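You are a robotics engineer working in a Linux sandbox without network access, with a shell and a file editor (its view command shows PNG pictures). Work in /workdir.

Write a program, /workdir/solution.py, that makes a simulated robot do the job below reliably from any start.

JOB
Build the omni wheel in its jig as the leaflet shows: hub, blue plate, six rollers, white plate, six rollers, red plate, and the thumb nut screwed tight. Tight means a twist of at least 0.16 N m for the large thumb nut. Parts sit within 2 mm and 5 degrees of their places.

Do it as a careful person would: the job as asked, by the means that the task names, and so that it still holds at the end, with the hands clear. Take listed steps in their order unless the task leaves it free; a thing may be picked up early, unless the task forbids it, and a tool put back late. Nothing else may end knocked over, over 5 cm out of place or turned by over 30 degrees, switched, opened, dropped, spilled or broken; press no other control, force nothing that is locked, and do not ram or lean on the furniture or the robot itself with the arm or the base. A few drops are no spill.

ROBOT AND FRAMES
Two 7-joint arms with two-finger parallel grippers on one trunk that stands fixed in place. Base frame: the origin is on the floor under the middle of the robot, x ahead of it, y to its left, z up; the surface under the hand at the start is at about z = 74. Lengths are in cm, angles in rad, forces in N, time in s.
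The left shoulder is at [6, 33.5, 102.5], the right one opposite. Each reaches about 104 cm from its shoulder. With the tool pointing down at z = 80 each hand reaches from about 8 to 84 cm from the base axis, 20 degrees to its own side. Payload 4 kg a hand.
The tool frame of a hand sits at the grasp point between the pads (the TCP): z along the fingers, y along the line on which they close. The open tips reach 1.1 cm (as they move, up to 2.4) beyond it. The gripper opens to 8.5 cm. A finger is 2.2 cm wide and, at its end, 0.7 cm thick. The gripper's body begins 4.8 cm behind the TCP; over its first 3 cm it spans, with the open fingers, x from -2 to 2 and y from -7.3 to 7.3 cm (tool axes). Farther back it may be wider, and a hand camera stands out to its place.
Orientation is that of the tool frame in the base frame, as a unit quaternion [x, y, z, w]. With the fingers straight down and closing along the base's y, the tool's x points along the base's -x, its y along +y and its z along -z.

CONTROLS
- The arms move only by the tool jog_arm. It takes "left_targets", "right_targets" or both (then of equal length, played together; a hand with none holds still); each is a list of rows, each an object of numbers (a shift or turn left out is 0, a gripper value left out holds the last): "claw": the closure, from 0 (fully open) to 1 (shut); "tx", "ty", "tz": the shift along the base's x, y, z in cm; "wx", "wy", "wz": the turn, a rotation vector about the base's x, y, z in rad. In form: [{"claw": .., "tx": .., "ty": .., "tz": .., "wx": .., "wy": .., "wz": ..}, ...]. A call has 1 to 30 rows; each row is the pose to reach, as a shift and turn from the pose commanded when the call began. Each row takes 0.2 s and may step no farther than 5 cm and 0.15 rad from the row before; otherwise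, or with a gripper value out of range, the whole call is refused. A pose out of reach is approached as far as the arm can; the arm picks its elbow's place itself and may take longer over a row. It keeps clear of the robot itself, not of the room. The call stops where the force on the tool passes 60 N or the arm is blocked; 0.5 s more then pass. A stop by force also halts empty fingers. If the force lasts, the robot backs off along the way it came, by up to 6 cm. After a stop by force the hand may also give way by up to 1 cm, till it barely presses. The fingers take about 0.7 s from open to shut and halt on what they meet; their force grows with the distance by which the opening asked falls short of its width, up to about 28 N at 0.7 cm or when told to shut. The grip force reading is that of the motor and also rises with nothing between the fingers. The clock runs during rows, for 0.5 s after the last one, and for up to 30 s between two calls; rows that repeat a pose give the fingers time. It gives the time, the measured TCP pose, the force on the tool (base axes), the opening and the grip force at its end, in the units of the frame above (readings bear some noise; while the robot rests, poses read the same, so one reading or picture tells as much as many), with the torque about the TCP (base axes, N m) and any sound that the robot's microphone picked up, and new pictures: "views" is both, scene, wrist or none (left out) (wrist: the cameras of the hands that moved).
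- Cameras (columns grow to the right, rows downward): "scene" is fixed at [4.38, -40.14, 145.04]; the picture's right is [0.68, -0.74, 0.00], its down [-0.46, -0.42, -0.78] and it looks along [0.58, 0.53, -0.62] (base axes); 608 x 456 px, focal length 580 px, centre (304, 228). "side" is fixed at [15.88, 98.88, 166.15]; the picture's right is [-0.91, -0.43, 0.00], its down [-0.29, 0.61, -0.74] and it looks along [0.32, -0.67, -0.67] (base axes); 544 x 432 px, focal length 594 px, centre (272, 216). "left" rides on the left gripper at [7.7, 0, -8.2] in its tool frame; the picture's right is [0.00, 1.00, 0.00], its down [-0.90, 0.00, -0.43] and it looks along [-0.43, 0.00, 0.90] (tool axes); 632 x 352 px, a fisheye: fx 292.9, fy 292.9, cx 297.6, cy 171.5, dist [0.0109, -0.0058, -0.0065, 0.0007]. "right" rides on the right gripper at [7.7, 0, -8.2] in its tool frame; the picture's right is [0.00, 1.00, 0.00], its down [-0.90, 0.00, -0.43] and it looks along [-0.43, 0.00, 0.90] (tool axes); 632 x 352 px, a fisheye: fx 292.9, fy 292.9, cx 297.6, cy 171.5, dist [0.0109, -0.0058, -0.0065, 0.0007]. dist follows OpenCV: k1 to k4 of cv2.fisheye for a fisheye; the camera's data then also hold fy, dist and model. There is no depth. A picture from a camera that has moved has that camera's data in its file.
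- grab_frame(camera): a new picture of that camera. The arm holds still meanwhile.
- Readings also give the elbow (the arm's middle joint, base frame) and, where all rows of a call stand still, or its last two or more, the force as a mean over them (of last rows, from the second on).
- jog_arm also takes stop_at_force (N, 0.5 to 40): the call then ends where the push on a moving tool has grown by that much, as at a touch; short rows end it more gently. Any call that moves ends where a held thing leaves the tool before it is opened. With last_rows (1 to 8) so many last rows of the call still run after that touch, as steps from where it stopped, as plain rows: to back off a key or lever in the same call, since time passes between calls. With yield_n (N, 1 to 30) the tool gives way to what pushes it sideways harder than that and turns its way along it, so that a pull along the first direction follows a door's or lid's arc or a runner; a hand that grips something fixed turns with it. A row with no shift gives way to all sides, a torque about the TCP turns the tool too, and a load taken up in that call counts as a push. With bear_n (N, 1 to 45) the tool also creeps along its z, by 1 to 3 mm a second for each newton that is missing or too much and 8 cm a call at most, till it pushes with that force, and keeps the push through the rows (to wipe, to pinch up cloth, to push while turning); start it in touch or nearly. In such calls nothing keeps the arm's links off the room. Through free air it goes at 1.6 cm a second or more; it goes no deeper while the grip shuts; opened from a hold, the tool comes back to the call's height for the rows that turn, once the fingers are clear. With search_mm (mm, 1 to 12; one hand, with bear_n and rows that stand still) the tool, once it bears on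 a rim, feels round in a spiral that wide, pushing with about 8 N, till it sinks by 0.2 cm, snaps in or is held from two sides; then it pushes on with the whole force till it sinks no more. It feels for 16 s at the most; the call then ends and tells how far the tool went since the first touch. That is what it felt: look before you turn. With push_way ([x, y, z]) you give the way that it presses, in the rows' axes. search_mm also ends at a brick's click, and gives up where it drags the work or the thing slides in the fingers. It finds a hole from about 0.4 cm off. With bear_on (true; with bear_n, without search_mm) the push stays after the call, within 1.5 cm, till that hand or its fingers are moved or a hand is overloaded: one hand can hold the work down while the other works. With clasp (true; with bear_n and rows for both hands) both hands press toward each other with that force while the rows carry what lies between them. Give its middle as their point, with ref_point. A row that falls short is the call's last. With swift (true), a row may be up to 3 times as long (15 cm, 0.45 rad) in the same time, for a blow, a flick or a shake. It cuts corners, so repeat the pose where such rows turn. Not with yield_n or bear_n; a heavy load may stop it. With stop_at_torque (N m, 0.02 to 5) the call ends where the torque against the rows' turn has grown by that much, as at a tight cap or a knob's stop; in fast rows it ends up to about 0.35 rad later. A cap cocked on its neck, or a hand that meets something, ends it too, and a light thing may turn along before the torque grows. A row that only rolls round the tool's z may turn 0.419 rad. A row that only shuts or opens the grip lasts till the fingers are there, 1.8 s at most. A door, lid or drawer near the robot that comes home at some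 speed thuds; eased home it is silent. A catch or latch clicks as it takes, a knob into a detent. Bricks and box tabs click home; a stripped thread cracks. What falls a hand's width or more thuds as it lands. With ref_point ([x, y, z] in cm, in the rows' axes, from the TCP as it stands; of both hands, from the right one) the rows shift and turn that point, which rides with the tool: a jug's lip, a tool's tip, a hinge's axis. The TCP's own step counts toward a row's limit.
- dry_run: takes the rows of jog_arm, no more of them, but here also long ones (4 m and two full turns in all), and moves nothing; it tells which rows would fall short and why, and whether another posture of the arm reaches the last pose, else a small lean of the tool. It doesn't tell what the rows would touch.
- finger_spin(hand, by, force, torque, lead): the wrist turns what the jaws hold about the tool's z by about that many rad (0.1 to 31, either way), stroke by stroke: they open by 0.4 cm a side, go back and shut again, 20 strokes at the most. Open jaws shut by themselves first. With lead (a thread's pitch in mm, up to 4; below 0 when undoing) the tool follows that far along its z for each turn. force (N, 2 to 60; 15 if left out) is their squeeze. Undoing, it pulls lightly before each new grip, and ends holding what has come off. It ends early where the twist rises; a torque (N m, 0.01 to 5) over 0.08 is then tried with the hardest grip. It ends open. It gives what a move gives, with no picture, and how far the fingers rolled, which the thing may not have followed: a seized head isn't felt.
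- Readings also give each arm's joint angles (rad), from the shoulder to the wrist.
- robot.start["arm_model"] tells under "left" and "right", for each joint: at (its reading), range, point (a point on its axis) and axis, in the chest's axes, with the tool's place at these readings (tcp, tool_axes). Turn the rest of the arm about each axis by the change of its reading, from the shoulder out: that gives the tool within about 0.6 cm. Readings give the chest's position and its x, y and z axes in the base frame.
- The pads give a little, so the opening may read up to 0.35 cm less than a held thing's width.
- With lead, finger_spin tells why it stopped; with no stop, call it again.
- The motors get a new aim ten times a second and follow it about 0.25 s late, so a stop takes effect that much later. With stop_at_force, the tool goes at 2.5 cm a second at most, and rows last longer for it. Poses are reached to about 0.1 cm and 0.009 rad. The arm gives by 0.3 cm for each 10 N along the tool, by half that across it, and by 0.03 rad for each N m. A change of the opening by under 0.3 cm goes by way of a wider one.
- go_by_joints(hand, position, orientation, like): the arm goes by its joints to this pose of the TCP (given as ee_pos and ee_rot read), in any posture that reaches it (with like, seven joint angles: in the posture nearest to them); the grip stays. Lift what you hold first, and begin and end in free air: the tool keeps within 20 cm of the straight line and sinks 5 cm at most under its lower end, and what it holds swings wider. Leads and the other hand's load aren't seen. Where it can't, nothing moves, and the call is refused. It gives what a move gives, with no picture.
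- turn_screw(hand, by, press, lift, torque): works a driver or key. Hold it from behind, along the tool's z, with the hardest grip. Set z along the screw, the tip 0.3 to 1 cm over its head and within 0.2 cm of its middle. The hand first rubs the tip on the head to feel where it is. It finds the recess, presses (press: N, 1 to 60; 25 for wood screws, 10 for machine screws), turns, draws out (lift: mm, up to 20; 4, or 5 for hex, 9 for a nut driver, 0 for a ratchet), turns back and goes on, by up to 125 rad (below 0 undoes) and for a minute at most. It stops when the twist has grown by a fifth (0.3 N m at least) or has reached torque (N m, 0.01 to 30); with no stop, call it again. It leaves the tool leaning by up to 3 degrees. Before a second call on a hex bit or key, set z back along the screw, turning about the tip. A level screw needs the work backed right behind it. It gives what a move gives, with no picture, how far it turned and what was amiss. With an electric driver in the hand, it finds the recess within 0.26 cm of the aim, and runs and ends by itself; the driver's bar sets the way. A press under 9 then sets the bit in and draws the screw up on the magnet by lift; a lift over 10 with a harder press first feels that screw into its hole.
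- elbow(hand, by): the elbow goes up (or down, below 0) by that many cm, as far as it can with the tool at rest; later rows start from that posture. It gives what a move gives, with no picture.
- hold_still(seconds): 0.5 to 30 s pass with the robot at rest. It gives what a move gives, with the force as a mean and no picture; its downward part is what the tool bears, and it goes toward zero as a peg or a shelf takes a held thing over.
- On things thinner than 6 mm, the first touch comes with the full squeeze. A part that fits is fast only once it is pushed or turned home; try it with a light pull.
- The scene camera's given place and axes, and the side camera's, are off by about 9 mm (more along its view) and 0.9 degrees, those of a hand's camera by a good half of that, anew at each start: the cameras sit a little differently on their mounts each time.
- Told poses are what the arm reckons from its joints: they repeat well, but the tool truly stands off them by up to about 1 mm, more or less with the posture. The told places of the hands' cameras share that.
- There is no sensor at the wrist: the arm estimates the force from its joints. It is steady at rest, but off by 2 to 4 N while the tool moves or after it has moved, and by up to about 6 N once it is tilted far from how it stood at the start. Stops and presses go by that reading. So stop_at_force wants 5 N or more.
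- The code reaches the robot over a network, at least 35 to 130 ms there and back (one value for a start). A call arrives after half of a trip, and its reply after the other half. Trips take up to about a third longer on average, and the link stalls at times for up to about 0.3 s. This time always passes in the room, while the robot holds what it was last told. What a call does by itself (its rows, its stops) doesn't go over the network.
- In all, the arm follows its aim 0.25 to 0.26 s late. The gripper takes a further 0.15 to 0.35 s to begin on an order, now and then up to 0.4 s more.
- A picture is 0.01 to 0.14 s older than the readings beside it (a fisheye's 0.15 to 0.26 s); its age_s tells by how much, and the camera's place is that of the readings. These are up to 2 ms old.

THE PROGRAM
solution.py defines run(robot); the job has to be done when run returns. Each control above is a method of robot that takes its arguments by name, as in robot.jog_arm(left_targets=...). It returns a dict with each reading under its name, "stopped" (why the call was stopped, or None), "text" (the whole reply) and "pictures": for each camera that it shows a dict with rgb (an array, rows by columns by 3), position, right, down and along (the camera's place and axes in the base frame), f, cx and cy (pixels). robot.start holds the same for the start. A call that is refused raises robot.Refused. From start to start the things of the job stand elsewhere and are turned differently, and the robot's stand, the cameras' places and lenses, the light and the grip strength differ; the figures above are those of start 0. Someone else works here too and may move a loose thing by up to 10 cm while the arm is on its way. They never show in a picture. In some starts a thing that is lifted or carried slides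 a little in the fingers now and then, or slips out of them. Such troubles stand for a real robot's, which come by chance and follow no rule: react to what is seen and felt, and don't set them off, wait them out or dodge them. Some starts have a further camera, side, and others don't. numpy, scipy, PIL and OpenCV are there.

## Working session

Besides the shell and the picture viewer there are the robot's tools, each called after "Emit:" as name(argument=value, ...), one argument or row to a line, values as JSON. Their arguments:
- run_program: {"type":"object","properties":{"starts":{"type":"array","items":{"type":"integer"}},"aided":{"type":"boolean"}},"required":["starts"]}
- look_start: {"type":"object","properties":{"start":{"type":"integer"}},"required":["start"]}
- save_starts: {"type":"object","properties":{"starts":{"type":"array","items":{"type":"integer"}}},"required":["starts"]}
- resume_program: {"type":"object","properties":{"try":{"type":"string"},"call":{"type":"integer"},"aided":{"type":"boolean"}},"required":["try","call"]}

Start 0 reads:
time_s: 0.0
left_ee_pos: [43.39, 15.23, 106.66]
left_ee_rot: [0.0, 1.0, 0.0, 0.0]
left_ft_force: [0.0, 0.0, 0.0]
left_moment: [0.0, 0.0, 0.0]
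left_grip_width: 8.53
left_grip_force: 0.0
left_joint angles: [-0.07, 0.328, -0.714, 1.482, 0.215, 1.412, 2.491]
left_elbow: [19.08, 34.59, 142.4]
right_ee_pos: [49.53, -22.36, 104.16]
right_ee_rot: [0.0, 1.0, 0.0, 0.001]
right_ft_force: [0.0, 0.0, 0.0]
right_moment: [0.0, 0.0, 0.0]
right_grip_width: 8.53
right_grip_force: 0.0
right_joint angles: [-0.412, 0.557, -1.1, 1.429, 0.494, 1.452, 2.461]
right_elbow: [25.6, -42.5, 138.5]
chest position: [-0.01, 0.01, 102.49]
chest axes: [[1.0, 0.0004, 0.0], [-0.0004, 1.0, 0.0], [0.0, 0.0, 1.0]]
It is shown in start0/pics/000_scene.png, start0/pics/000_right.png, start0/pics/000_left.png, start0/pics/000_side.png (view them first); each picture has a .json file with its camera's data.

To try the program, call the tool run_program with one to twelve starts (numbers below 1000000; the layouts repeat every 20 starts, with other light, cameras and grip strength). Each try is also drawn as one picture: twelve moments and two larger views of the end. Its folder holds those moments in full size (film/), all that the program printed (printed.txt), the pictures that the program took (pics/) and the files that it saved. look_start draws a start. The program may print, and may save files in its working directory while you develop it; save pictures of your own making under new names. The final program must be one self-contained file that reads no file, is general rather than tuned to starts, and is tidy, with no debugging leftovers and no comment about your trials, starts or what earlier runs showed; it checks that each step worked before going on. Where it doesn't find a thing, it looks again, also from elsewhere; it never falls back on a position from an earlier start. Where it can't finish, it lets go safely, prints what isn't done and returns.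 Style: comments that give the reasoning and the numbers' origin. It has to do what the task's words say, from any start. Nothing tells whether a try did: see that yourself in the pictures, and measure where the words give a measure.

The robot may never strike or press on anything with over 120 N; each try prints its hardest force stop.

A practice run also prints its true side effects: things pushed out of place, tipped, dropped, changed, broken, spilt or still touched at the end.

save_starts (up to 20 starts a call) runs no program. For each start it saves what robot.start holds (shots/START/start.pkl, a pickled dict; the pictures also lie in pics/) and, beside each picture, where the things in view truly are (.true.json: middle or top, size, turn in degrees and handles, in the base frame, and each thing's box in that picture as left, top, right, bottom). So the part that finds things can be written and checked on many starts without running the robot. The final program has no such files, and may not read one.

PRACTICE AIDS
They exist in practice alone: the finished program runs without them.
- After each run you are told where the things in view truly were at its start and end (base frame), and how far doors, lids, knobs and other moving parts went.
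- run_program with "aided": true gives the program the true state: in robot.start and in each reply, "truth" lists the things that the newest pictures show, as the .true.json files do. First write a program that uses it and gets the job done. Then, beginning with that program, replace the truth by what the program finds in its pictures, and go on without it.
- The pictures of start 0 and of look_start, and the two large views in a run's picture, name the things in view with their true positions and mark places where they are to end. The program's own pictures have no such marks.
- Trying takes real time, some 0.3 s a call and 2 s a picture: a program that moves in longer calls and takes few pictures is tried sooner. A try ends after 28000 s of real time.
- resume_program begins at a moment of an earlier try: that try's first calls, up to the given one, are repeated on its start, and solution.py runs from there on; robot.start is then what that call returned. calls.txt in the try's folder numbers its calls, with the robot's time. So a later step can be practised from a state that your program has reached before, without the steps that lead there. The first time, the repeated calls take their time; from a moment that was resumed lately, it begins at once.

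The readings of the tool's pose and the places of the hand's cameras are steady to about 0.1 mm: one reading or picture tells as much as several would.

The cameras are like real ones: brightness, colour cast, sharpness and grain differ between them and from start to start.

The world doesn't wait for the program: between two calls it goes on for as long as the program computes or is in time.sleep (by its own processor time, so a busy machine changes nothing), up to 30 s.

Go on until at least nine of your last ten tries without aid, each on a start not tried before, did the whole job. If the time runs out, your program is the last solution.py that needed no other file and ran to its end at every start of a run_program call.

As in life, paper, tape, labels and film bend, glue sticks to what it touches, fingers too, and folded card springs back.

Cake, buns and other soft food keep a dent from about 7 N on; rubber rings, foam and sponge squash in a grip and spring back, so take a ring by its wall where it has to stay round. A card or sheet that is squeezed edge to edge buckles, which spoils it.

```bash
cd /workdir; ls -laR . | head -50; cat start0/pics/*.json; nproc; python3 -c "import cv2,scipy,numpy;print(cv2.__version__,scipy.__version__,numpy.__version__)"
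```

```text
.:
total 16
drwxr-xr-x  4 agent agent 4096 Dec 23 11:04 .
drwxr-xr-x 22 root  root  4096 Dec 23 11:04 ..
drwxr-xr-x  2 agent agent 4096 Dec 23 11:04 pics
drwxr-xr-x  3 agent agent 4096 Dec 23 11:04 start0

./pics:
total 8
drwxr-xr-x 2 agent agent 4096 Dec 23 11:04 .
drwxr-xr-x 4 agent agent 4096 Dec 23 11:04 ..

./start0:
total 12
drwxr-xr-x 3 agent agent 4096 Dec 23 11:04 .
drwxr-xr-x 4 agent agent 4096 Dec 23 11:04 ..
drwxr-xr-x 2 agent agent 4096 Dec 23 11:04 pics

./start0/pics:
total 1420
drwxr-xr-x 2 agent agent   4096 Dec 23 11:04 .
drwxr-xr-x 3 agent agent   4096 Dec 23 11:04 ..
-rw-r--r-- 1 agent agent    271 Jan  1  1970 000_left.json
-rw-r--r-- 1 agent agent 306201 Jan  1  1970 000_left.png
-rw-r--r-- 1 agent agent    270 Jan  1  1970 000_right.json
-rw-r--r-- 1 agent agent 313442 Jan  1  1970 000_right.png
-rw-r--r-- 1 agent agent    195 Jan  1  1970 000_scene.json
-rw-r--r-- 1 agent agent 442523 Jan  1  1970 000_scene.png
-rw-r--r-- 1 agent agent    197 Jan  1  1970 000_side.json
-rw-r--r-- 1 agent agent 356752 Jan  1  1970 000_side.png
{"position": [35.63, 15.27, 114.9], "right": [-0.0011, 1.0, -0.0006], "down": [0.9027, 0.0012, 0.4302], "along": [0.4302, -0.0001, -0.9027], "f": 292.9, "cx": 297.6, "cy": 171.5, "fy": 292.9, "dist": [0.0109, -0.0058, -0.0065, 0.0007], "model": "fisheye", "age_s": 0.246}{"position": [41.83, -22.36, 112.38], "right": [-0.0014, 1.0, 0.0007], "down": [0.9021, 0.001, 0.4315], "along": [0.4315, 0.0012, -0.9021], "f": 292.9, "cx": 297.6, "cy": 171.5, "fy": 292.9, "dist": [0.0109, -0.0058, -0.0065, 0.0007], "model": "fisheye", "age_s": 0.208}{"position": [4.38, -40.14, 145.04], "right": [0.6772, -0.7358, 0.0], "down": [-0.4577, -0.4213, -0.7829], "along": [0.576, 0.5302, -0.6221], "f": 579.8, "cx": 304.0, "cy": 228.0, "age_s":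 0.037}{"position": [15.88, 98.88, 166.15], "right": [-0.9051, -0.4252, 0.0], "down": [-0.2852, 0.6069, -0.7419], "along": [0.3155, -0.6714, -0.6706], "f": 593.5, "cx": 272.0, "cy": 216.0, "age_s": 0.041}2
4.12.0 1.16.1 2.3.5
```

View /workdir/start0/pics/000_scene.png

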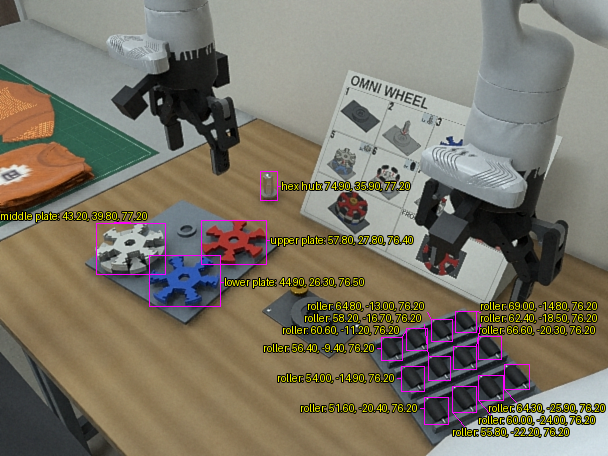

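View /workdir/start0/pics/000_right.png

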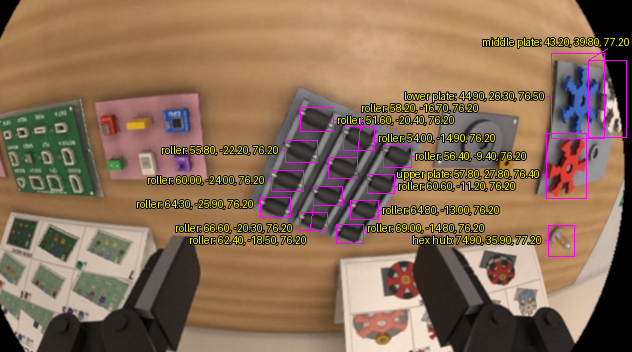

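View /workdir/start0/pics/000_left.png

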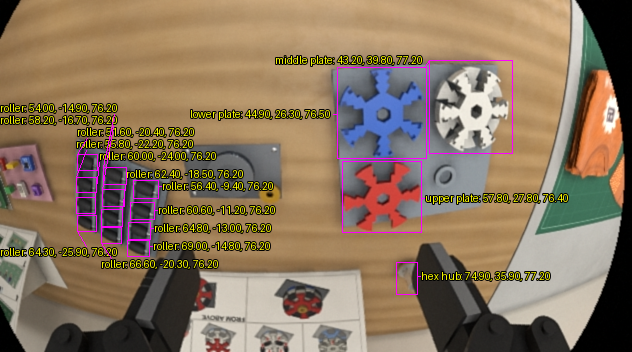

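View /workdir/start0/pics/000_side.png

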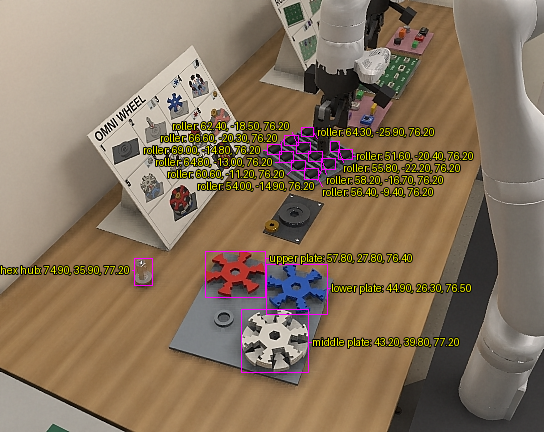

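Emit:
save_starts(
  starts=[0,1,2,3,4,5,6,7,8,9,10,11,12,13,14,15,16,17,18,19],
)

```text
shots/0: start.pkl, pics/000_scene.true.json, pics/000_right.true.json, pics/000_left.true.json, pics/000_side.true.json
shots/1: start.pkl, pics/000_scene.true.json, pics/000_right.true.json, pics/000_left.true.json, pics/000_side.true.json
shots/2: start.pkl, pics/000_scene.true.json, pics/000_right.true.json, pics/000_left.true.json, pics/000_side.true.json
shots/3: start.pkl, pics/000_scene.true.json, pics/000_right.true.json, pics/000_left.true.json, pics/000_side.true.json
shots/4: start.pkl, pics/000_scene.true.json, pics/000_right.true.json, pics/000_left.true.json, pics/000_side.true.json
shots/5: start.pkl, pics/000_scene.true.json, pics/000_right.true.json, pics/000_left.true.json, pics/000_side.true.json
shots/6: start.pkl, pics/000_scene.true.json, pics/000_right.true.json, pics/000_left.true.json, pics/000_side.true.json
shots/7: start.pkl, pics/000_scene.true.json, pics/000_right.true.json, pics/000_left.true.json, pics/000_side.true.json
shots/8: start.pkl, pics/000_scene.true.json, pics/000_right.true.json, pics/000_left.true.json, pics/000_side.true.json
shots/9: start.pkl, pics/000_scene.true.json, pics/000_right.true.json, pics/000_left.true.json, pics/000_side.true.json
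shots/10: start.pkl, pics/000_scene.true.json, pics/000_right.true.json, pics/000_left.true.json, pics/000_side.true.json
shots/11: start.pkl, pics/000_scene.true.json, pics/000_right.true.json, pics/000_left.true.json, pics/000_side.true.json
shots/12: start.pkl, pics/000_scene.true.json, pics/000_right.true.json, pics/000_left.true.json, pics/000_side.true.json
shots/13: start.pkl, pics/000_scene.true.json, pics/000_right.true.json, pics/000_left.true.json, pics/000_side.true.json
shots/14: start.pkl, pics/000_scene.true.json, pics/000_right.true.json, pics/000_left.true.json, pics/000_side.true.json
shots/15: start.pkl, pics/000_scene.true.json, pics/000_right.true.json, pics/000_left.true.json, pics/000_side.true.json
shots/16: start.pkl, pics/000_scene.true.json, pics/000_right.true.json, pics/000_left.true.json, pics/000_side.true.json
shots/17: start.pkl, pics/000_scene.true.json, pics/000_right.true.json, pics/000_left.true.json, pics/000_side.true.json
shots/18: start.pkl, pics/000_scene.true.json, pics/000_right.true.json, pics/000_left.true.json, pics/000_side.true.json
shots/19: start.pkl, pics/000_scene.true.json, pics/000_right.true.json, pics/000_left.true.json, pics/000_side.true.json
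```

```bash
cd /workdir; ls shots/0/pics; cat shots/0/pics/000_left.true.json; python3 -c "
import pickle
s=pickle.load(open('shots/0/start.pkl','rb'))
for k,v in s.items():
    if k!='pictures': print(k,v)
for k,v in s['pictures'].items(): print(k,{a:(b if a!='rgb' else b.shape) for a,b in v.items()})
"
```

```text
000_left.json
000_left.png
000_left.true.json
000_right.json
000_right.png
000_right.true.json
000_scene.json
000_scene.png
000_scene.true.json
000_side.json
000_side.png
000_side.true.json
{"time_s": 0.0, "things": [{"name": "hex hub", "centre": [74.9, 35.9, 77.2], "size": [3.6, 3.6, 6.4], "yaw": -11.0, "tilt": 0, "foot_top_z": [74.0, 80.4], "box": [396, 262, 417, 294]}, {"name": "lower plate", "centre": [44.9, 26.3, 76.5], "size": [11.6, 12.1, 1.0], "yaw": -83.0, "tilt": 0, "foot_top_z": [76.0, 77.0], "box": [337, 67, 426, 158]}, {"name": "roller", "centre": [64.3, -25.9, 76.2], "size": [2.2, 2.2, 4.4], "yaw": 157.0, "tilt": 90, "foot_top_z": [74.9, 77.6], "box": [77, 215, 96, 231]}, {"name": "roller", "centre": [60.0, -24.0, 76.2], "size": [2.2, 2.2, 4.4], "yaw": 157.0, "tilt": 90, "foot_top_z": [74.9, 77.6], "box": [76, 197, 95, 213]}, {"name": "roller", "centre": [55.8, -22.2, 76.2], "size": [2.2, 2.2, 4.4], "yaw": 157.0, "tilt": 90, "foot_top_z": [74.9, 77.6], "box": [76, 177, 96, 192]}, {"name": "roller", "centre": [51.6, -20.4, 76.2], "size": [2.2, 2.2, 4.4], "yaw": 157.0, "tilt": 90, "foot_top_z": [74.9, 77.6], "box": [77, 154, 97, 170]}, {"name": "roller", "centre": [66.6, -20.3, 76.2], "size": [2.2, 2.2, 4.4], "yaw": 157.0, "tilt": 90, "foot_top_z": [74.9, 77.6], "box": [101, 227, 121, 243]}, {"name": "roller", "centre": [62.4, -18.5, 76.2], "size": [2.2, 2.2, 4.4], "yaw": 157.0, "tilt": 90, "foot_top_z": [74.9, 77.6], "box": [101, 209, 122, 226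]}, {"name": "middle plate", "centre": [43.2, 39.8, 77.2], "size": [12.1, 12.1, 2.4], "yaw": -83.0, "tilt": 0, "foot_top_z": [76.0, 78.4], "box": [429, 60, 512, 153]}, {"name": "roller", "centre": [58.2, -16.7, 76.2], "size": [2.2, 2.2, 4.4], "yaw": 157.0, "tilt": 90, "foot_top_z": [74.9, 77.6], "box": [102, 189, 124, 206]}, {"name": "roller", "centre": [54.0, -14.9, 76.2], "size": [2.2, 2.2, 4.4], "yaw": 157.0, "tilt": 90, "foot_top_z": [74.9, 77.6], "box": [103, 167, 126, 184]}, {"name": "roller", "centre": [69.0, -14.8, 76.2], "size": [2.2, 2.2, 4.4], "yaw": 157.0, "tilt": 90, "foot_top_z": [74.9, 77.6], "box": [127, 240, 149, 256]}, {"name": "roller", "centre": [64.8, -13.0, 76.2], "size": [2.2, 2.2, 4.4], "yaw": 157.0, "tilt": 90, "foot_top_z": [74.9, 77.6], "box": [128, 222, 150, 239]}, {"name": "roller", "centre": [60.6, -11.2, 76.2], "size": [2.2, 2.2, 4.4], "yaw": 157.0, "tilt": 90, "foot_top_z": [74.9, 77.6], "box": [130, 202, 154, 219]}, {"name": "roller", "centre": [56.4, -9.4, 76.2], "size": [2.2, 2.2, 4.4], "yaw": 157.0, "tilt": 90, "foot_top_z": [74.9, 77.6], "box": [133, 180, 158, 198]}, {"name": "upper plate", "centre": [57.8, 27.8, 76.4], "size": [12.1, 11.6, 0.9], "yaw": -83.0, "tilt": 0, "foot_top_z": [76.0, 76.9], "box": [342, 161, 421, 232]}]}stopped None
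text time_s: 0.0
left_ee_pos: [43.39, 15.23, 106.66]
left_ee_rot: [0.0, 1.0, 0.0, 0.0]
left_ft_force: [0.0, 0.0, 0.0]
left_moment: [0.0, 0.0, 0.0]
left_grip_width: 8.53
left_grip_force: 0.0
left_joint angles: [-0.07, 0.328, -0.714, 1.482, 0.215, 1.412, 2.491]
left_elbow: [19.08, 34.59, 142.4]
right_ee_pos: [49.53, -22.36, 104.16]
right_ee_rot: [0.0, 1.0, 0.0, 0.001]
right_ft_force: [0.0, 0.0, 0.0]
right_moment: [0.0, 0.0, 0.0]
right_grip_width: 8.53
right_grip_force: 0.0
right_joint angles: [-0.412, 0.557, -1.1, 1.429, 0.494, 1.452, 2.461]
right_elbow: [25.6, -42.5, 138.5]
chest position: [-0.01, 0.01, 102.49]
chest axes: [[1.0, 0.0004, 0.0], [-0.0004, 1.0, 0.0], [0.0, 0.0, 1.0]]
time_s 0.0
left_ee_pos [43.39, 15.23, 106.66]
left_ee_rot [0.0, 1.0, 0.0, 0.0]
left_ft_force [0.0, 0.0, 0.0]
left_moment [0.0, 0.0, 0.0]
left_grip_width 8.53
left_grip_force 0.0
left_joint angles [-0.07, 0.328, -0.714, 1.482, 0.215, 1.412, 2.491]
left_elbow [19.08, 34.59, 142.4]
right_ee_pos [49.53, -22.36, 104.16]
right_ee_rot [0.0, 1.0, 0.0, 0.001]
right_ft_force [0.0, 0.0, 0.0]
right_moment [0.0, 0.0, 0.0]
right_grip_width 8.53
right_grip_force 0.0
right_joint angles [-0.412, 0.557, -1.1, 1.429, 0.494, 1.452, 2.461]
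right_elbow [25.6, -42.5, 138.5]
chest position [-0.01, 0.01, 102.49]
chest axes [[1.0, 0.0004, 0.0], [-0.0004, 1.0, 0.0], [0.0, 0.0, 1.0]]
arm_model {'left': {'at': [-0.06929, 0.32812, -0.71367, 1.48109, 0.21468, 1.4118, 2.48989], 'range': [[-3.05433, 3.05433], [-2.19911, 2.19911], [-3.05433, 3.05433], [0.03491, 2.53073], [-3.05433, 3.05433], [-2.04204, 2.04204], [-3.05433, 3.05433]], 'point': [[6.0, 33.0, -12.84], [5.96, 33.54, 0.0], [12.68, 34.64, 19.92], [19.08, 34.6, 39.97], [35.08, 21.61, 36.81], [43.39, 15.25, 35.14], [43.38, 15.23, 18.39]], 'axis': [[0.0, 0.0, -1.0], [-0.0693, 0.9976, 0.0], [0.3214, 0.0223, 0.9467], [0.5658, 0.7971, -0.2109], [0.785, -0.599, -0.1579], [0.6065, 0.7951, -0.0006], [-0.0001, -0.0007, -1.0]], 'slides': [False, False, False, False, False, False, False], 'tcp': [43.38, 15.22, 4.19], 'tool_axes': [[-1.0, -0.0001, 0.0001], [-0.0001, 1.0, -0.0007], [-0.0001, -0.0007, -1.0]]}, 'right': {'at': [-0.41225, 0.55676, -1.09886, 1.4289, 0.4941, 1.45142, 2.46161], 'range': [[-3.05433, 3.05433], [-2.19911, 2.19911], [-3.05433, 3.05433], [0.03491, 2.53073], [-3.05433, 3.05433], [-2.04204, 2.04204], [-3.05433, 3.05433]], 'point': [[6.0, -33.0, -12.84], [5.78, -33.49, 0.0], [15.71, -38.53, 17.86], [25.57, -42.53, 36.02], [41.34, -29.05, 33.87], [49.5, -22.42, 32.62], [49.51, -22.39, 15.88]], 'axis': [[0.0, 0.0, 1.0], [0.4007, 0.9162, 0.0], [-0.4841, 0.2117, -0.849], [-0.5106, 0.7196, 0.4706], [-0.7719, -0.6247, 0.1177], [-0.6291, 0.7773, -0.0004], [-0.0013, -0.0006, 1.0]], 'slides': [False, False, False, False, False, False, False], 'tcp': [49.53, -22.38, 1.67], 'tool_axes': [[-1.0, -0.0005, -0.0013], [-0.0005, 1.0, 0.0006], [0.0013, 0.0006, -1.0]]}}
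scene {'position': array([  4.38, -40.14, 145.04]), 'right': array([ 0.6772, -0.7358,  0.    ]), 'down': array([-0.4577, -0.4213, -0.7829]), 'along': array([ 0.576 ,  0.5302, -0.6221]), 'f': 579.8, 'cx': 304.0, 'cy': 228.0, 'age_s': 0.037, 'rgb': (456, 608, 3)}
right {'position': array([ 41.83, -22.36, 112.38]), 'right': array([-1.4e-03,  1.0e+00,  7.0e-04]), 'down': array([0.9021, 0.001 , 0.4315]), 'along': array([ 0.4315,  0.0012, -0.9021]), 'f': 292.9, 'cx': 297.6, 'cy': 171.5, 'fy': 292.9, 'dist': array([ 0.0109, -0.0058, -0.0065,  0.0007]), 'model': 'fisheye', 'age_s': 0.208, 'rgb': (352, 632, 3)}
left {'position': array([ 35.63,  15.27, 114.9 ]), 'right': array([-1.1e-03,  1.0e+00, -6.0e-04]), 'down': array([0.9027, 0.0012, 0.4302]), 'along': array([ 4.302e-01, -1.000e-04, -9.027e-01]), 'f': 292.9, 'cx': 297.6, 'cy': 171.5, 'fy': 292.9, 'dist': array([ 0.0109, -0.0058, -0.0065,  0.0007]), 'model': 'fisheye', 'age_s': 0.246, 'rgb': (352, 632, 3)}
side {'position': array([ 15.88,  98.88, 166.15]), 'right': array([-0.9051, -0.4252,  0.    ]), 'down': array([-0.2852,  0.6069, -0.7419]), 'along': array([ 0.3155, -0.6714, -0.6706]), 'f': 593.5, 'cx': 272.0, 'cy': 216.0, 'age_s': 0.041, 'rgb': (432, 544, 3)}
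```

```bash
cd /workdir; mkdir -p my; python3 -c "
import cv2,numpy as np
for part in range(2):
  ims=[cv2.imread(f'shots/{i}/pics/000_scene.png') for i in range(part*10,part*10+10)]
  for i,m in enumerate(ims): cv2.putText(m,str(part*10+i),(5,30),0,1,(0,255,255),2)
  ims+= [ims[0]*0]*2
  cv2.imwrite(f'my/scenes{part}.png',np.vstack([np.hstack(ims[r*3:r*3+3]) for r in range(4)]))
"
```

```text
(no output)
```

View /workdir/my/scenes0.png

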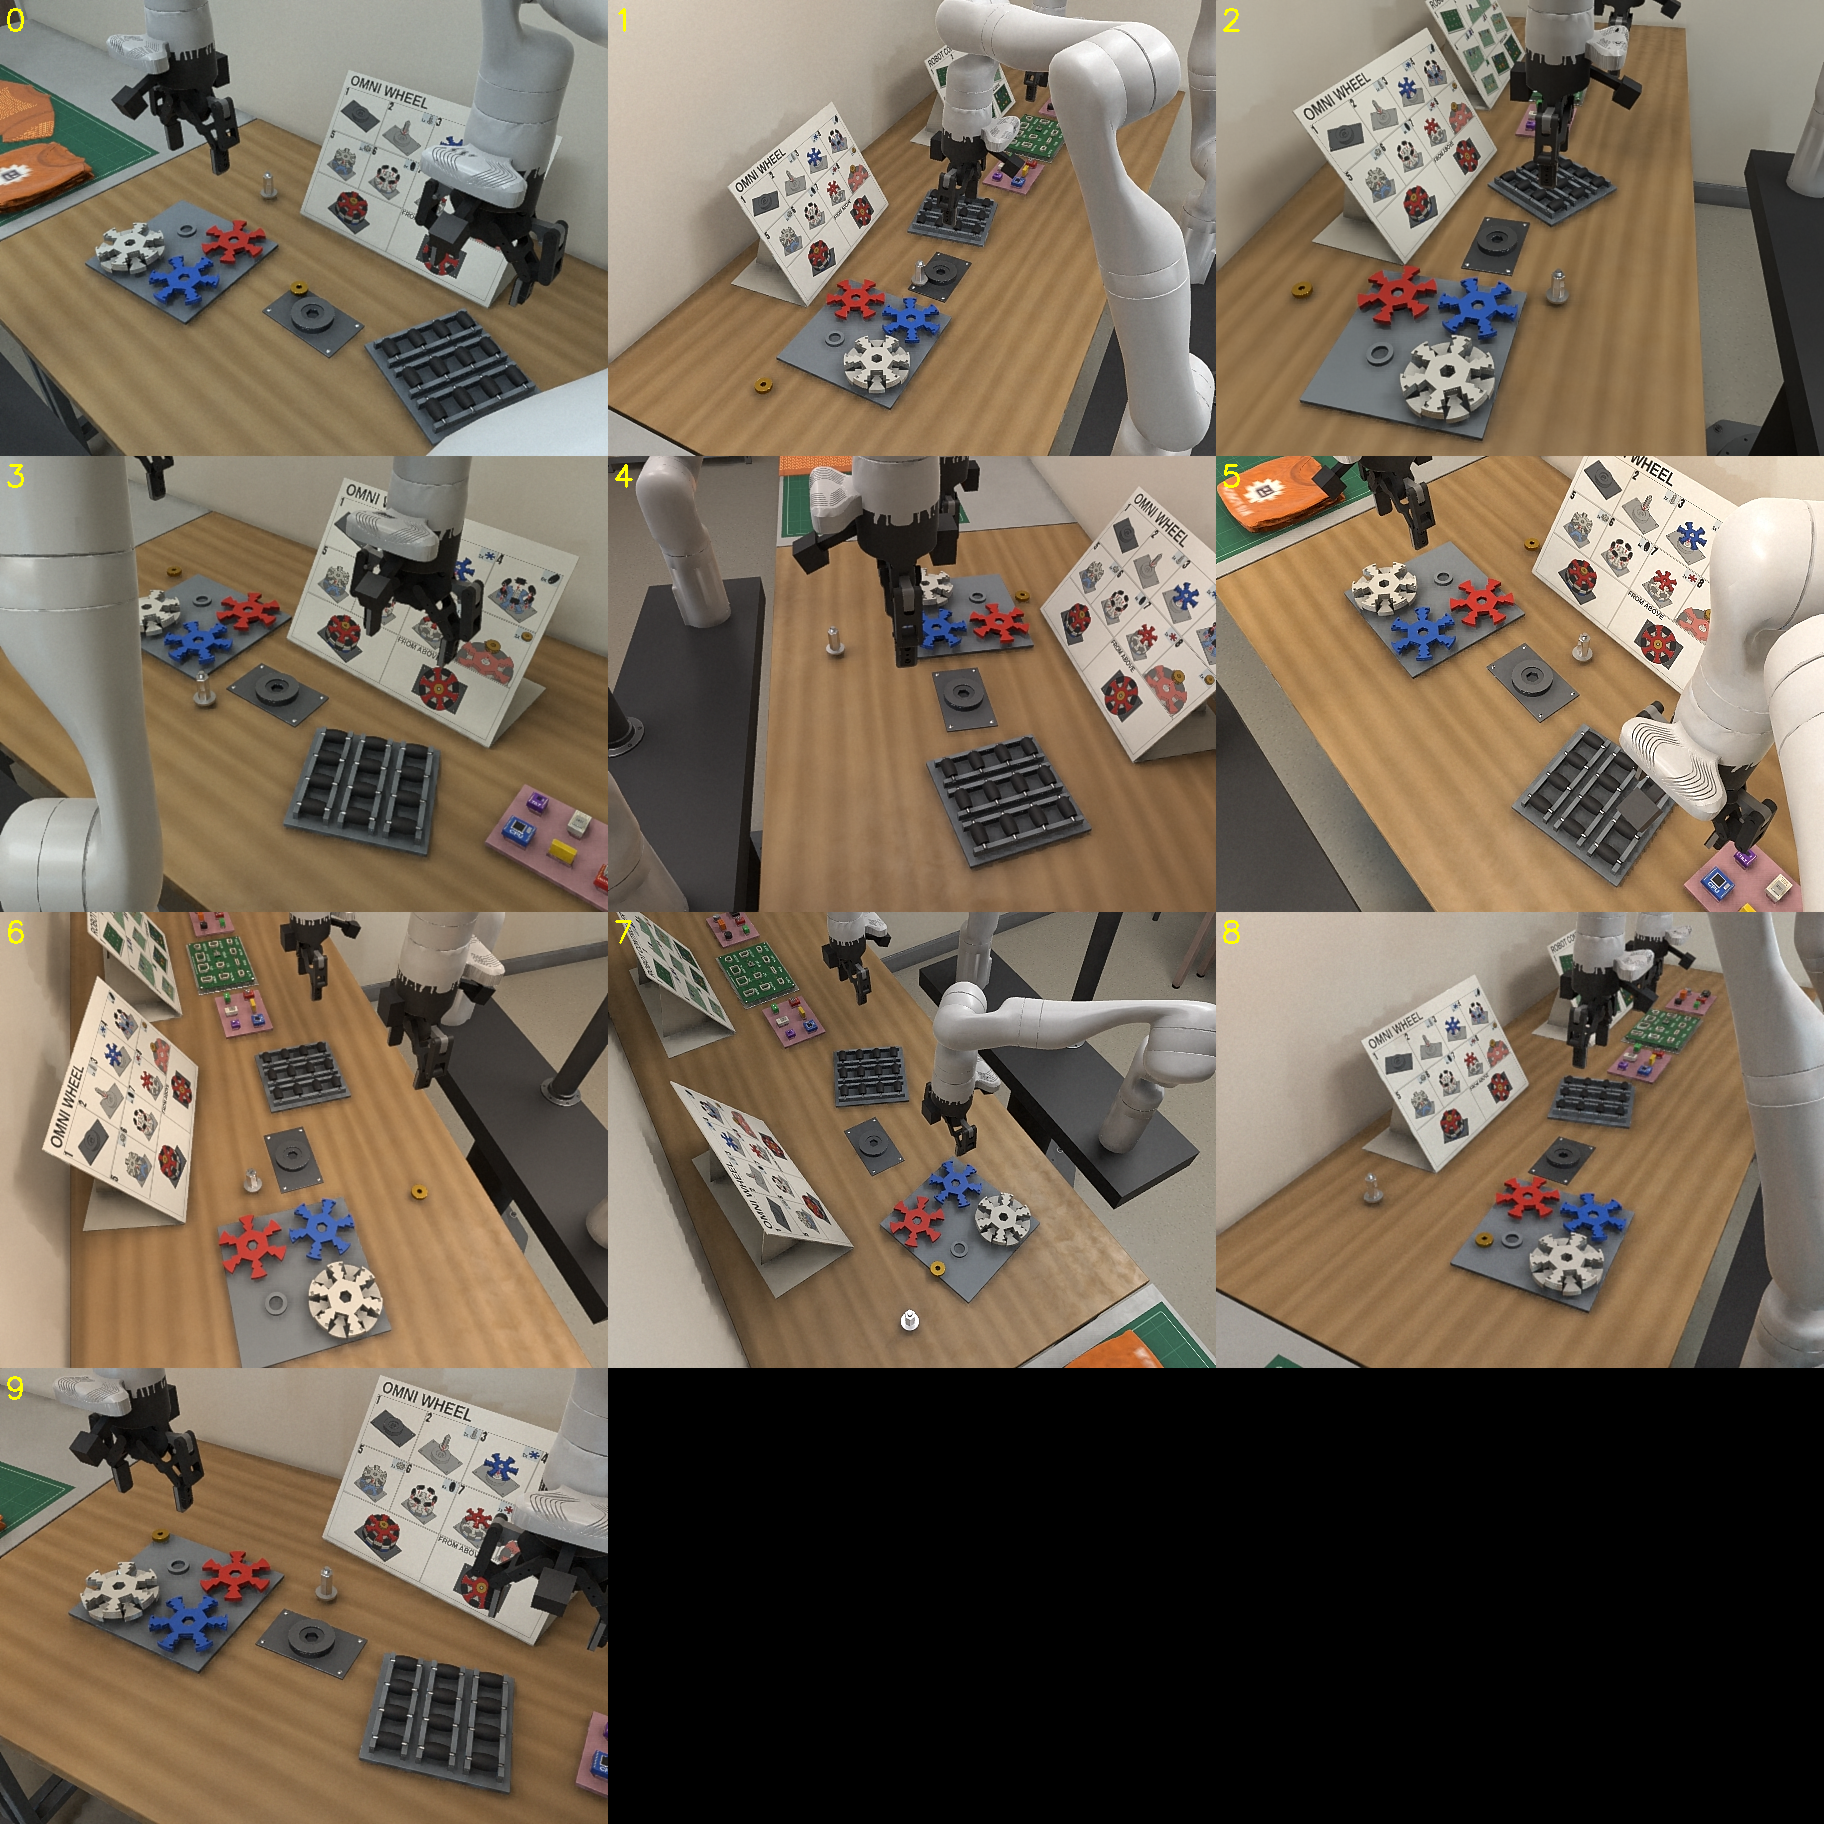

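```bash
cd /workdir; cat > my/tr.py <<'E'
import json,glob,pickle
def truth(i):
    d={};r=[]
    for f in glob.glob(f'/workdir/shots/{i}/pics/*.true.json'):
        for t in json.load(open(f))['things']:
            if t['name']=='roller':
                if t['centre'] not in [q['centre'] for q in r]: r.append(t)
            else: d[t['name']]=t
    d['rollers']=r
    return d
if __name__=='__main__':
  import numpy as np
  for i in range(20):
    d=truth(i); s=pickle.load(open(f'/workdir/shots/{i}/start.pkl','rb'))
    print(i,list(s['pictures']),s['left_ee_pos'],s['right_ee_pos'],s['chest position'])
    print('   ',' | '.join(f"{k[:6]} {v['centre']} {v['yaw']:.0f}" for k,v in sorted(d.items()) if k!='rollers'), len(d['rollers']),np.mean([q['centre'] for q in d['rollers']],0).round(1),d['rollers'][0]['yaw'])
E
python3 my/tr.py
```

```text
0 ['scene', 'right', 'left', 'side'] [43.39, 15.23, 106.66] [49.53, -22.36, 104.16] [-0.01, 0.01, 102.49]
    hex hu [74.9, 35.9, 77.2] -11 | lower  [44.9, 26.3, 76.5] -83 | middle [43.2, 39.8, 77.2] -83 | upper  [57.8, 27.8, 76.4] -83 12 [ 60.3 -17.6  76.2] 157.0
1 ['scene', 'right', 'left', 'side'] [44.24, 12.45, 106.98] [47.16, -37.71, 107.97] [-0.01, 0.01, 102.49]
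    hex hu [57.5, -0.3, 77.6] -144 | lower  [53.0, 12.6, 76.5] -91 | middle [53.2, 26.2, 77.2] -91 | upper  [66.0, 12.5, 76.4] -91 12 [ 60.9 -26.8  76.2] -170.0
2 ['scene', 'right', 'left', 'side'] [52.85, 12.69, 100.45] [48.12, -25.34, 99.79] [-0.0, 0.0, 102.47]
    hex hu [51.7, 11.2, 77.2] 146 | lower  [62.8, 17.7, 76.5] -90 | middle [62.8, 31.3, 77.2] -90 | upper  [75.8, 17.7, 76.4] -90 12 [ 58.2 -20.2  76.2] 145.0
3 ['scene', 'right', 'left', 'side'] [45.47, 6.69, 108.91] [46.81, -36.61, 101.4] [-0.01, -0.01, 102.46]
    hex hu [45.5, -2.2, 77.2] -88 | lower  [54.5, 8.4, 76.5] -90 | middle [54.5, 22.0, 77.2] -90 | upper  [67.5, 8.3, 76.4] -90 12 [ 46.7 -33.1  76.2] -156.0
4 ['scene', 'right', 'left', 'side'] [52.36, 14.47, 98.78] [40.66, -21.55, 108.92] [-0.0, 0.01, 102.47]
    hex hu [32.3, 16.4, 77.2] 34 | lower  [52.8, 17.7, 76.5] -90 | middle [52.8, 31.3, 77.2] -90 | upper  [65.8, 17.7, 76.4] -90 12 [ 56.2 -21.5  76.2] -171.0
5 ['scene', 'right', 'left', 'side'] [48.03, 25.37, 104.62] [47.62, -26.25, 103.14] [0.0, 0.01, 102.46]
    hex hu [70.0, 8.6, 77.2] 63 | lower  [49.8, 29.4, 76.5] -92 | middle [50.1, 43.0, 77.2] -92 | upper  [62.8, 29.0, 76.4] -92 12 [ 53.2 -13.6  76.2] -168.0
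6 ['scene', 'right', 'left', 'side'] [44.62, 10.85, 108.35] [48.47, -24.52, 98.44] [0.0, 0.0, 102.49]
    hex hu [69.0, 4.4, 77.2] 100 | lower  [59.0, 18.1, 76.5] -91 | middle [59.3, 31.7, 77.2] -91 | upper  [72.0, 17.8, 76.4] -91 12 [ 51.1 -22.3  76.2] 179.0
7 ['scene', 'right', 'left', 'side'] [52.26, 24.86, 98.95] [51.59, -17.07, 103.73] [0.0, -0.0, 102.48]
    hex hu [73.4, 46.8, 77.2] -26 | lower  [48.8, 25.1, 76.5] -73 | middle [44.8, 38.2, 77.2] -73 | upper  [61.2, 28.9, 76.4] -73 12 [ 50.  -15.   76.2] 156.0
8 ['scene', 'right', 'left', 'side'] [45.42, 7.26, 107.13] [50.54, -36.9, 99.57] [-0.01, 0.02, 102.49]
    hex hu [80.9, 24.6, 77.2] -71 | lower  [41.0, 11.2, 76.5] -86 | middle [40.1, 24.8, 77.2] -86 | upper  [54.0, 12.0, 76.4] -86 12 [ 57.9 -29.5  76.2] -164.0
9 ['scene', 'right', 'left', 'side'] [49.61, 22.19, 101.92] [47.85, -25.84, 103.37] [0.02, -0.01, 102.47]
    hex hu [69.9, 7.8, 77.2] 58 | lower  [52.2, 22.7, 76.5] -91 | middle [52.4, 36.3, 77.2] -91 | upper  [65.2, 22.6, 76.4] -91 12 [ 55.2 -17.3  76.2] -167.0
10 ['scene', 'right', 'left', 'side'] [45.44, 6.93, 107.23] [54.26, -42.35, 102.08] [-0.01, 0.0, 102.47]
    hex hu [53.2, 4.3, 75.9] 15 | lower  [48.3, 12.0, 76.5] -58 | middle [42.8, 24.3, 77.2] -66 | upper  [60.2, 17.3, 76.4] -66 12 [ 54.4 -27.3  76.2] -165.0
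11 ['scene', 'right', 'left', 'side'] [52.77, 13.15, 100.74] [54.11, -34.43, 98.53] [0.02, -0.0, 102.48]
    hex hu [75.8, -3.4, 77.2] 90 | lower  [54.2, 17.6, 76.5] -105 | middle [57.6, 30.7, 77.2] -105 | upper  [66.8, 14.3, 76.4] -105 12 [ 61.1 -28.3  76.2] 166.0
12 ['scene', 'right', 'left', 'side'] [53.71, 8.19, 102.08] [51.86, -35.32, 99.47] [0.0, 0.01, 102.49]
    hex hu [74.0, -8.5, 77.2] -89 | lower  [52.0, 16.7, 76.5] -100 | middle [54.4, 30.1, 77.2] -100 | upper  [64.8, 14.5, 76.4] -100 12 [ 65.3 -28.9  76.2] 157.0
13 ['scene', 'right', 'left', 'side'] [51.41, 17.64, 97.94] [45.85, -29.15, 106.16] [-0.0, -0.01, 102.48]
    hex hu [59.8, 5.9, 77.6] -173 | lower  [57.2, 21.9, 76.5] -88 | middle [56.8, 35.5, 77.2] -88 | upper  [70.2, 22.3, 76.4] -88 12 [ 59.3 -20.1  76.2] 160.0
14 ['scene', 'right', 'left', 'side'] [51.29, 18.0, 99.35] [48.31, -24.9, 107.94] [-0.0, -0.01, 102.48]
    hex hu [72.0, 1.0, 77.2] 28 | lower  [55.1, 19.1, 76.5] -87 | middle [54.4, 32.7, 77.2] -87 | upper  [68.1, 19.8, 76.4] -87 12 [ 51.6 -20.9  76.2] 169.0
15 ['scene', 'right', 'left', 'side'] [44.28, 12.39, 108.24] [46.81, -27.62, 101.84] [-0.0, 0.01, 102.5]
    hex hu [40.4, -3.6, 77.2] -110 | lower  [54.5, 16.2, 76.5] -88 | middle [53.9, 29.8, 77.2] -88 | upper  [67.5, 16.8, 76.4] -88 12 [ 55.4 -25.4  76.2] -169.0
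16 ['scene', 'right', 'left', 'side'] [51.81, 16.41, 102.85] [49.24, -22.94, 100.98] [-0.0, -0.0, 102.48]
    hex hu [49.4, 4.6, 77.2] -81 | lower  [58.1, 24.7, 76.5] -93 | middle [58.8, 38.3, 77.2] -93 | upper  [71.1, 24.0, 76.4] -93 12 [ 53.4 -15.5  76.2] 170.0
17 ['scene', 'right', 'left', 'side'] [45.41, 7.02, 106.35] [51.25, -36.13, 102.34] [-0.02, 0.0, 102.47]
    hex hu [49.8, -1.5, 77.2] 100 | lower  [57.6, 21.9, 76.5] -88 | middle [57.2, 35.5, 77.2] -88 | upper  [70.6, 22.4, 76.4] -88 12 [ 60.8 -24.7  76.2] 144.0
18 ['scene', 'right', 'left', 'side'] [52.98, 12.0, 100.46] [50.84, -35.94, 100.85] [0.01, 0.0, 102.49]
    hex hu [58.9, 6.6, 77.6] -142 | lower  [53.2, 20.6, 76.5] -65 | middle [47.4, 32.9, 77.2] -65 | upper  [65.0, 26.2, 76.4] -65 12 [ 57.6 -23.7  76.2] 166.0
19 ['scene', 'right', 'left', 'side'] [54.21, 3.89, 107.02] [56.07, -48.89, 99.5] [0.0, 0.01, 102.47]
    hex hu [69.2, -3.0, 77.2] 175 | lower  [57.8, 12.7, 76.5] -90 | middle [57.8, 26.3, 77.2] -90 | upper  [70.8, 12.7, 76.4] -90 12 [ 59.5 -28.6  76.2] 174.0
```

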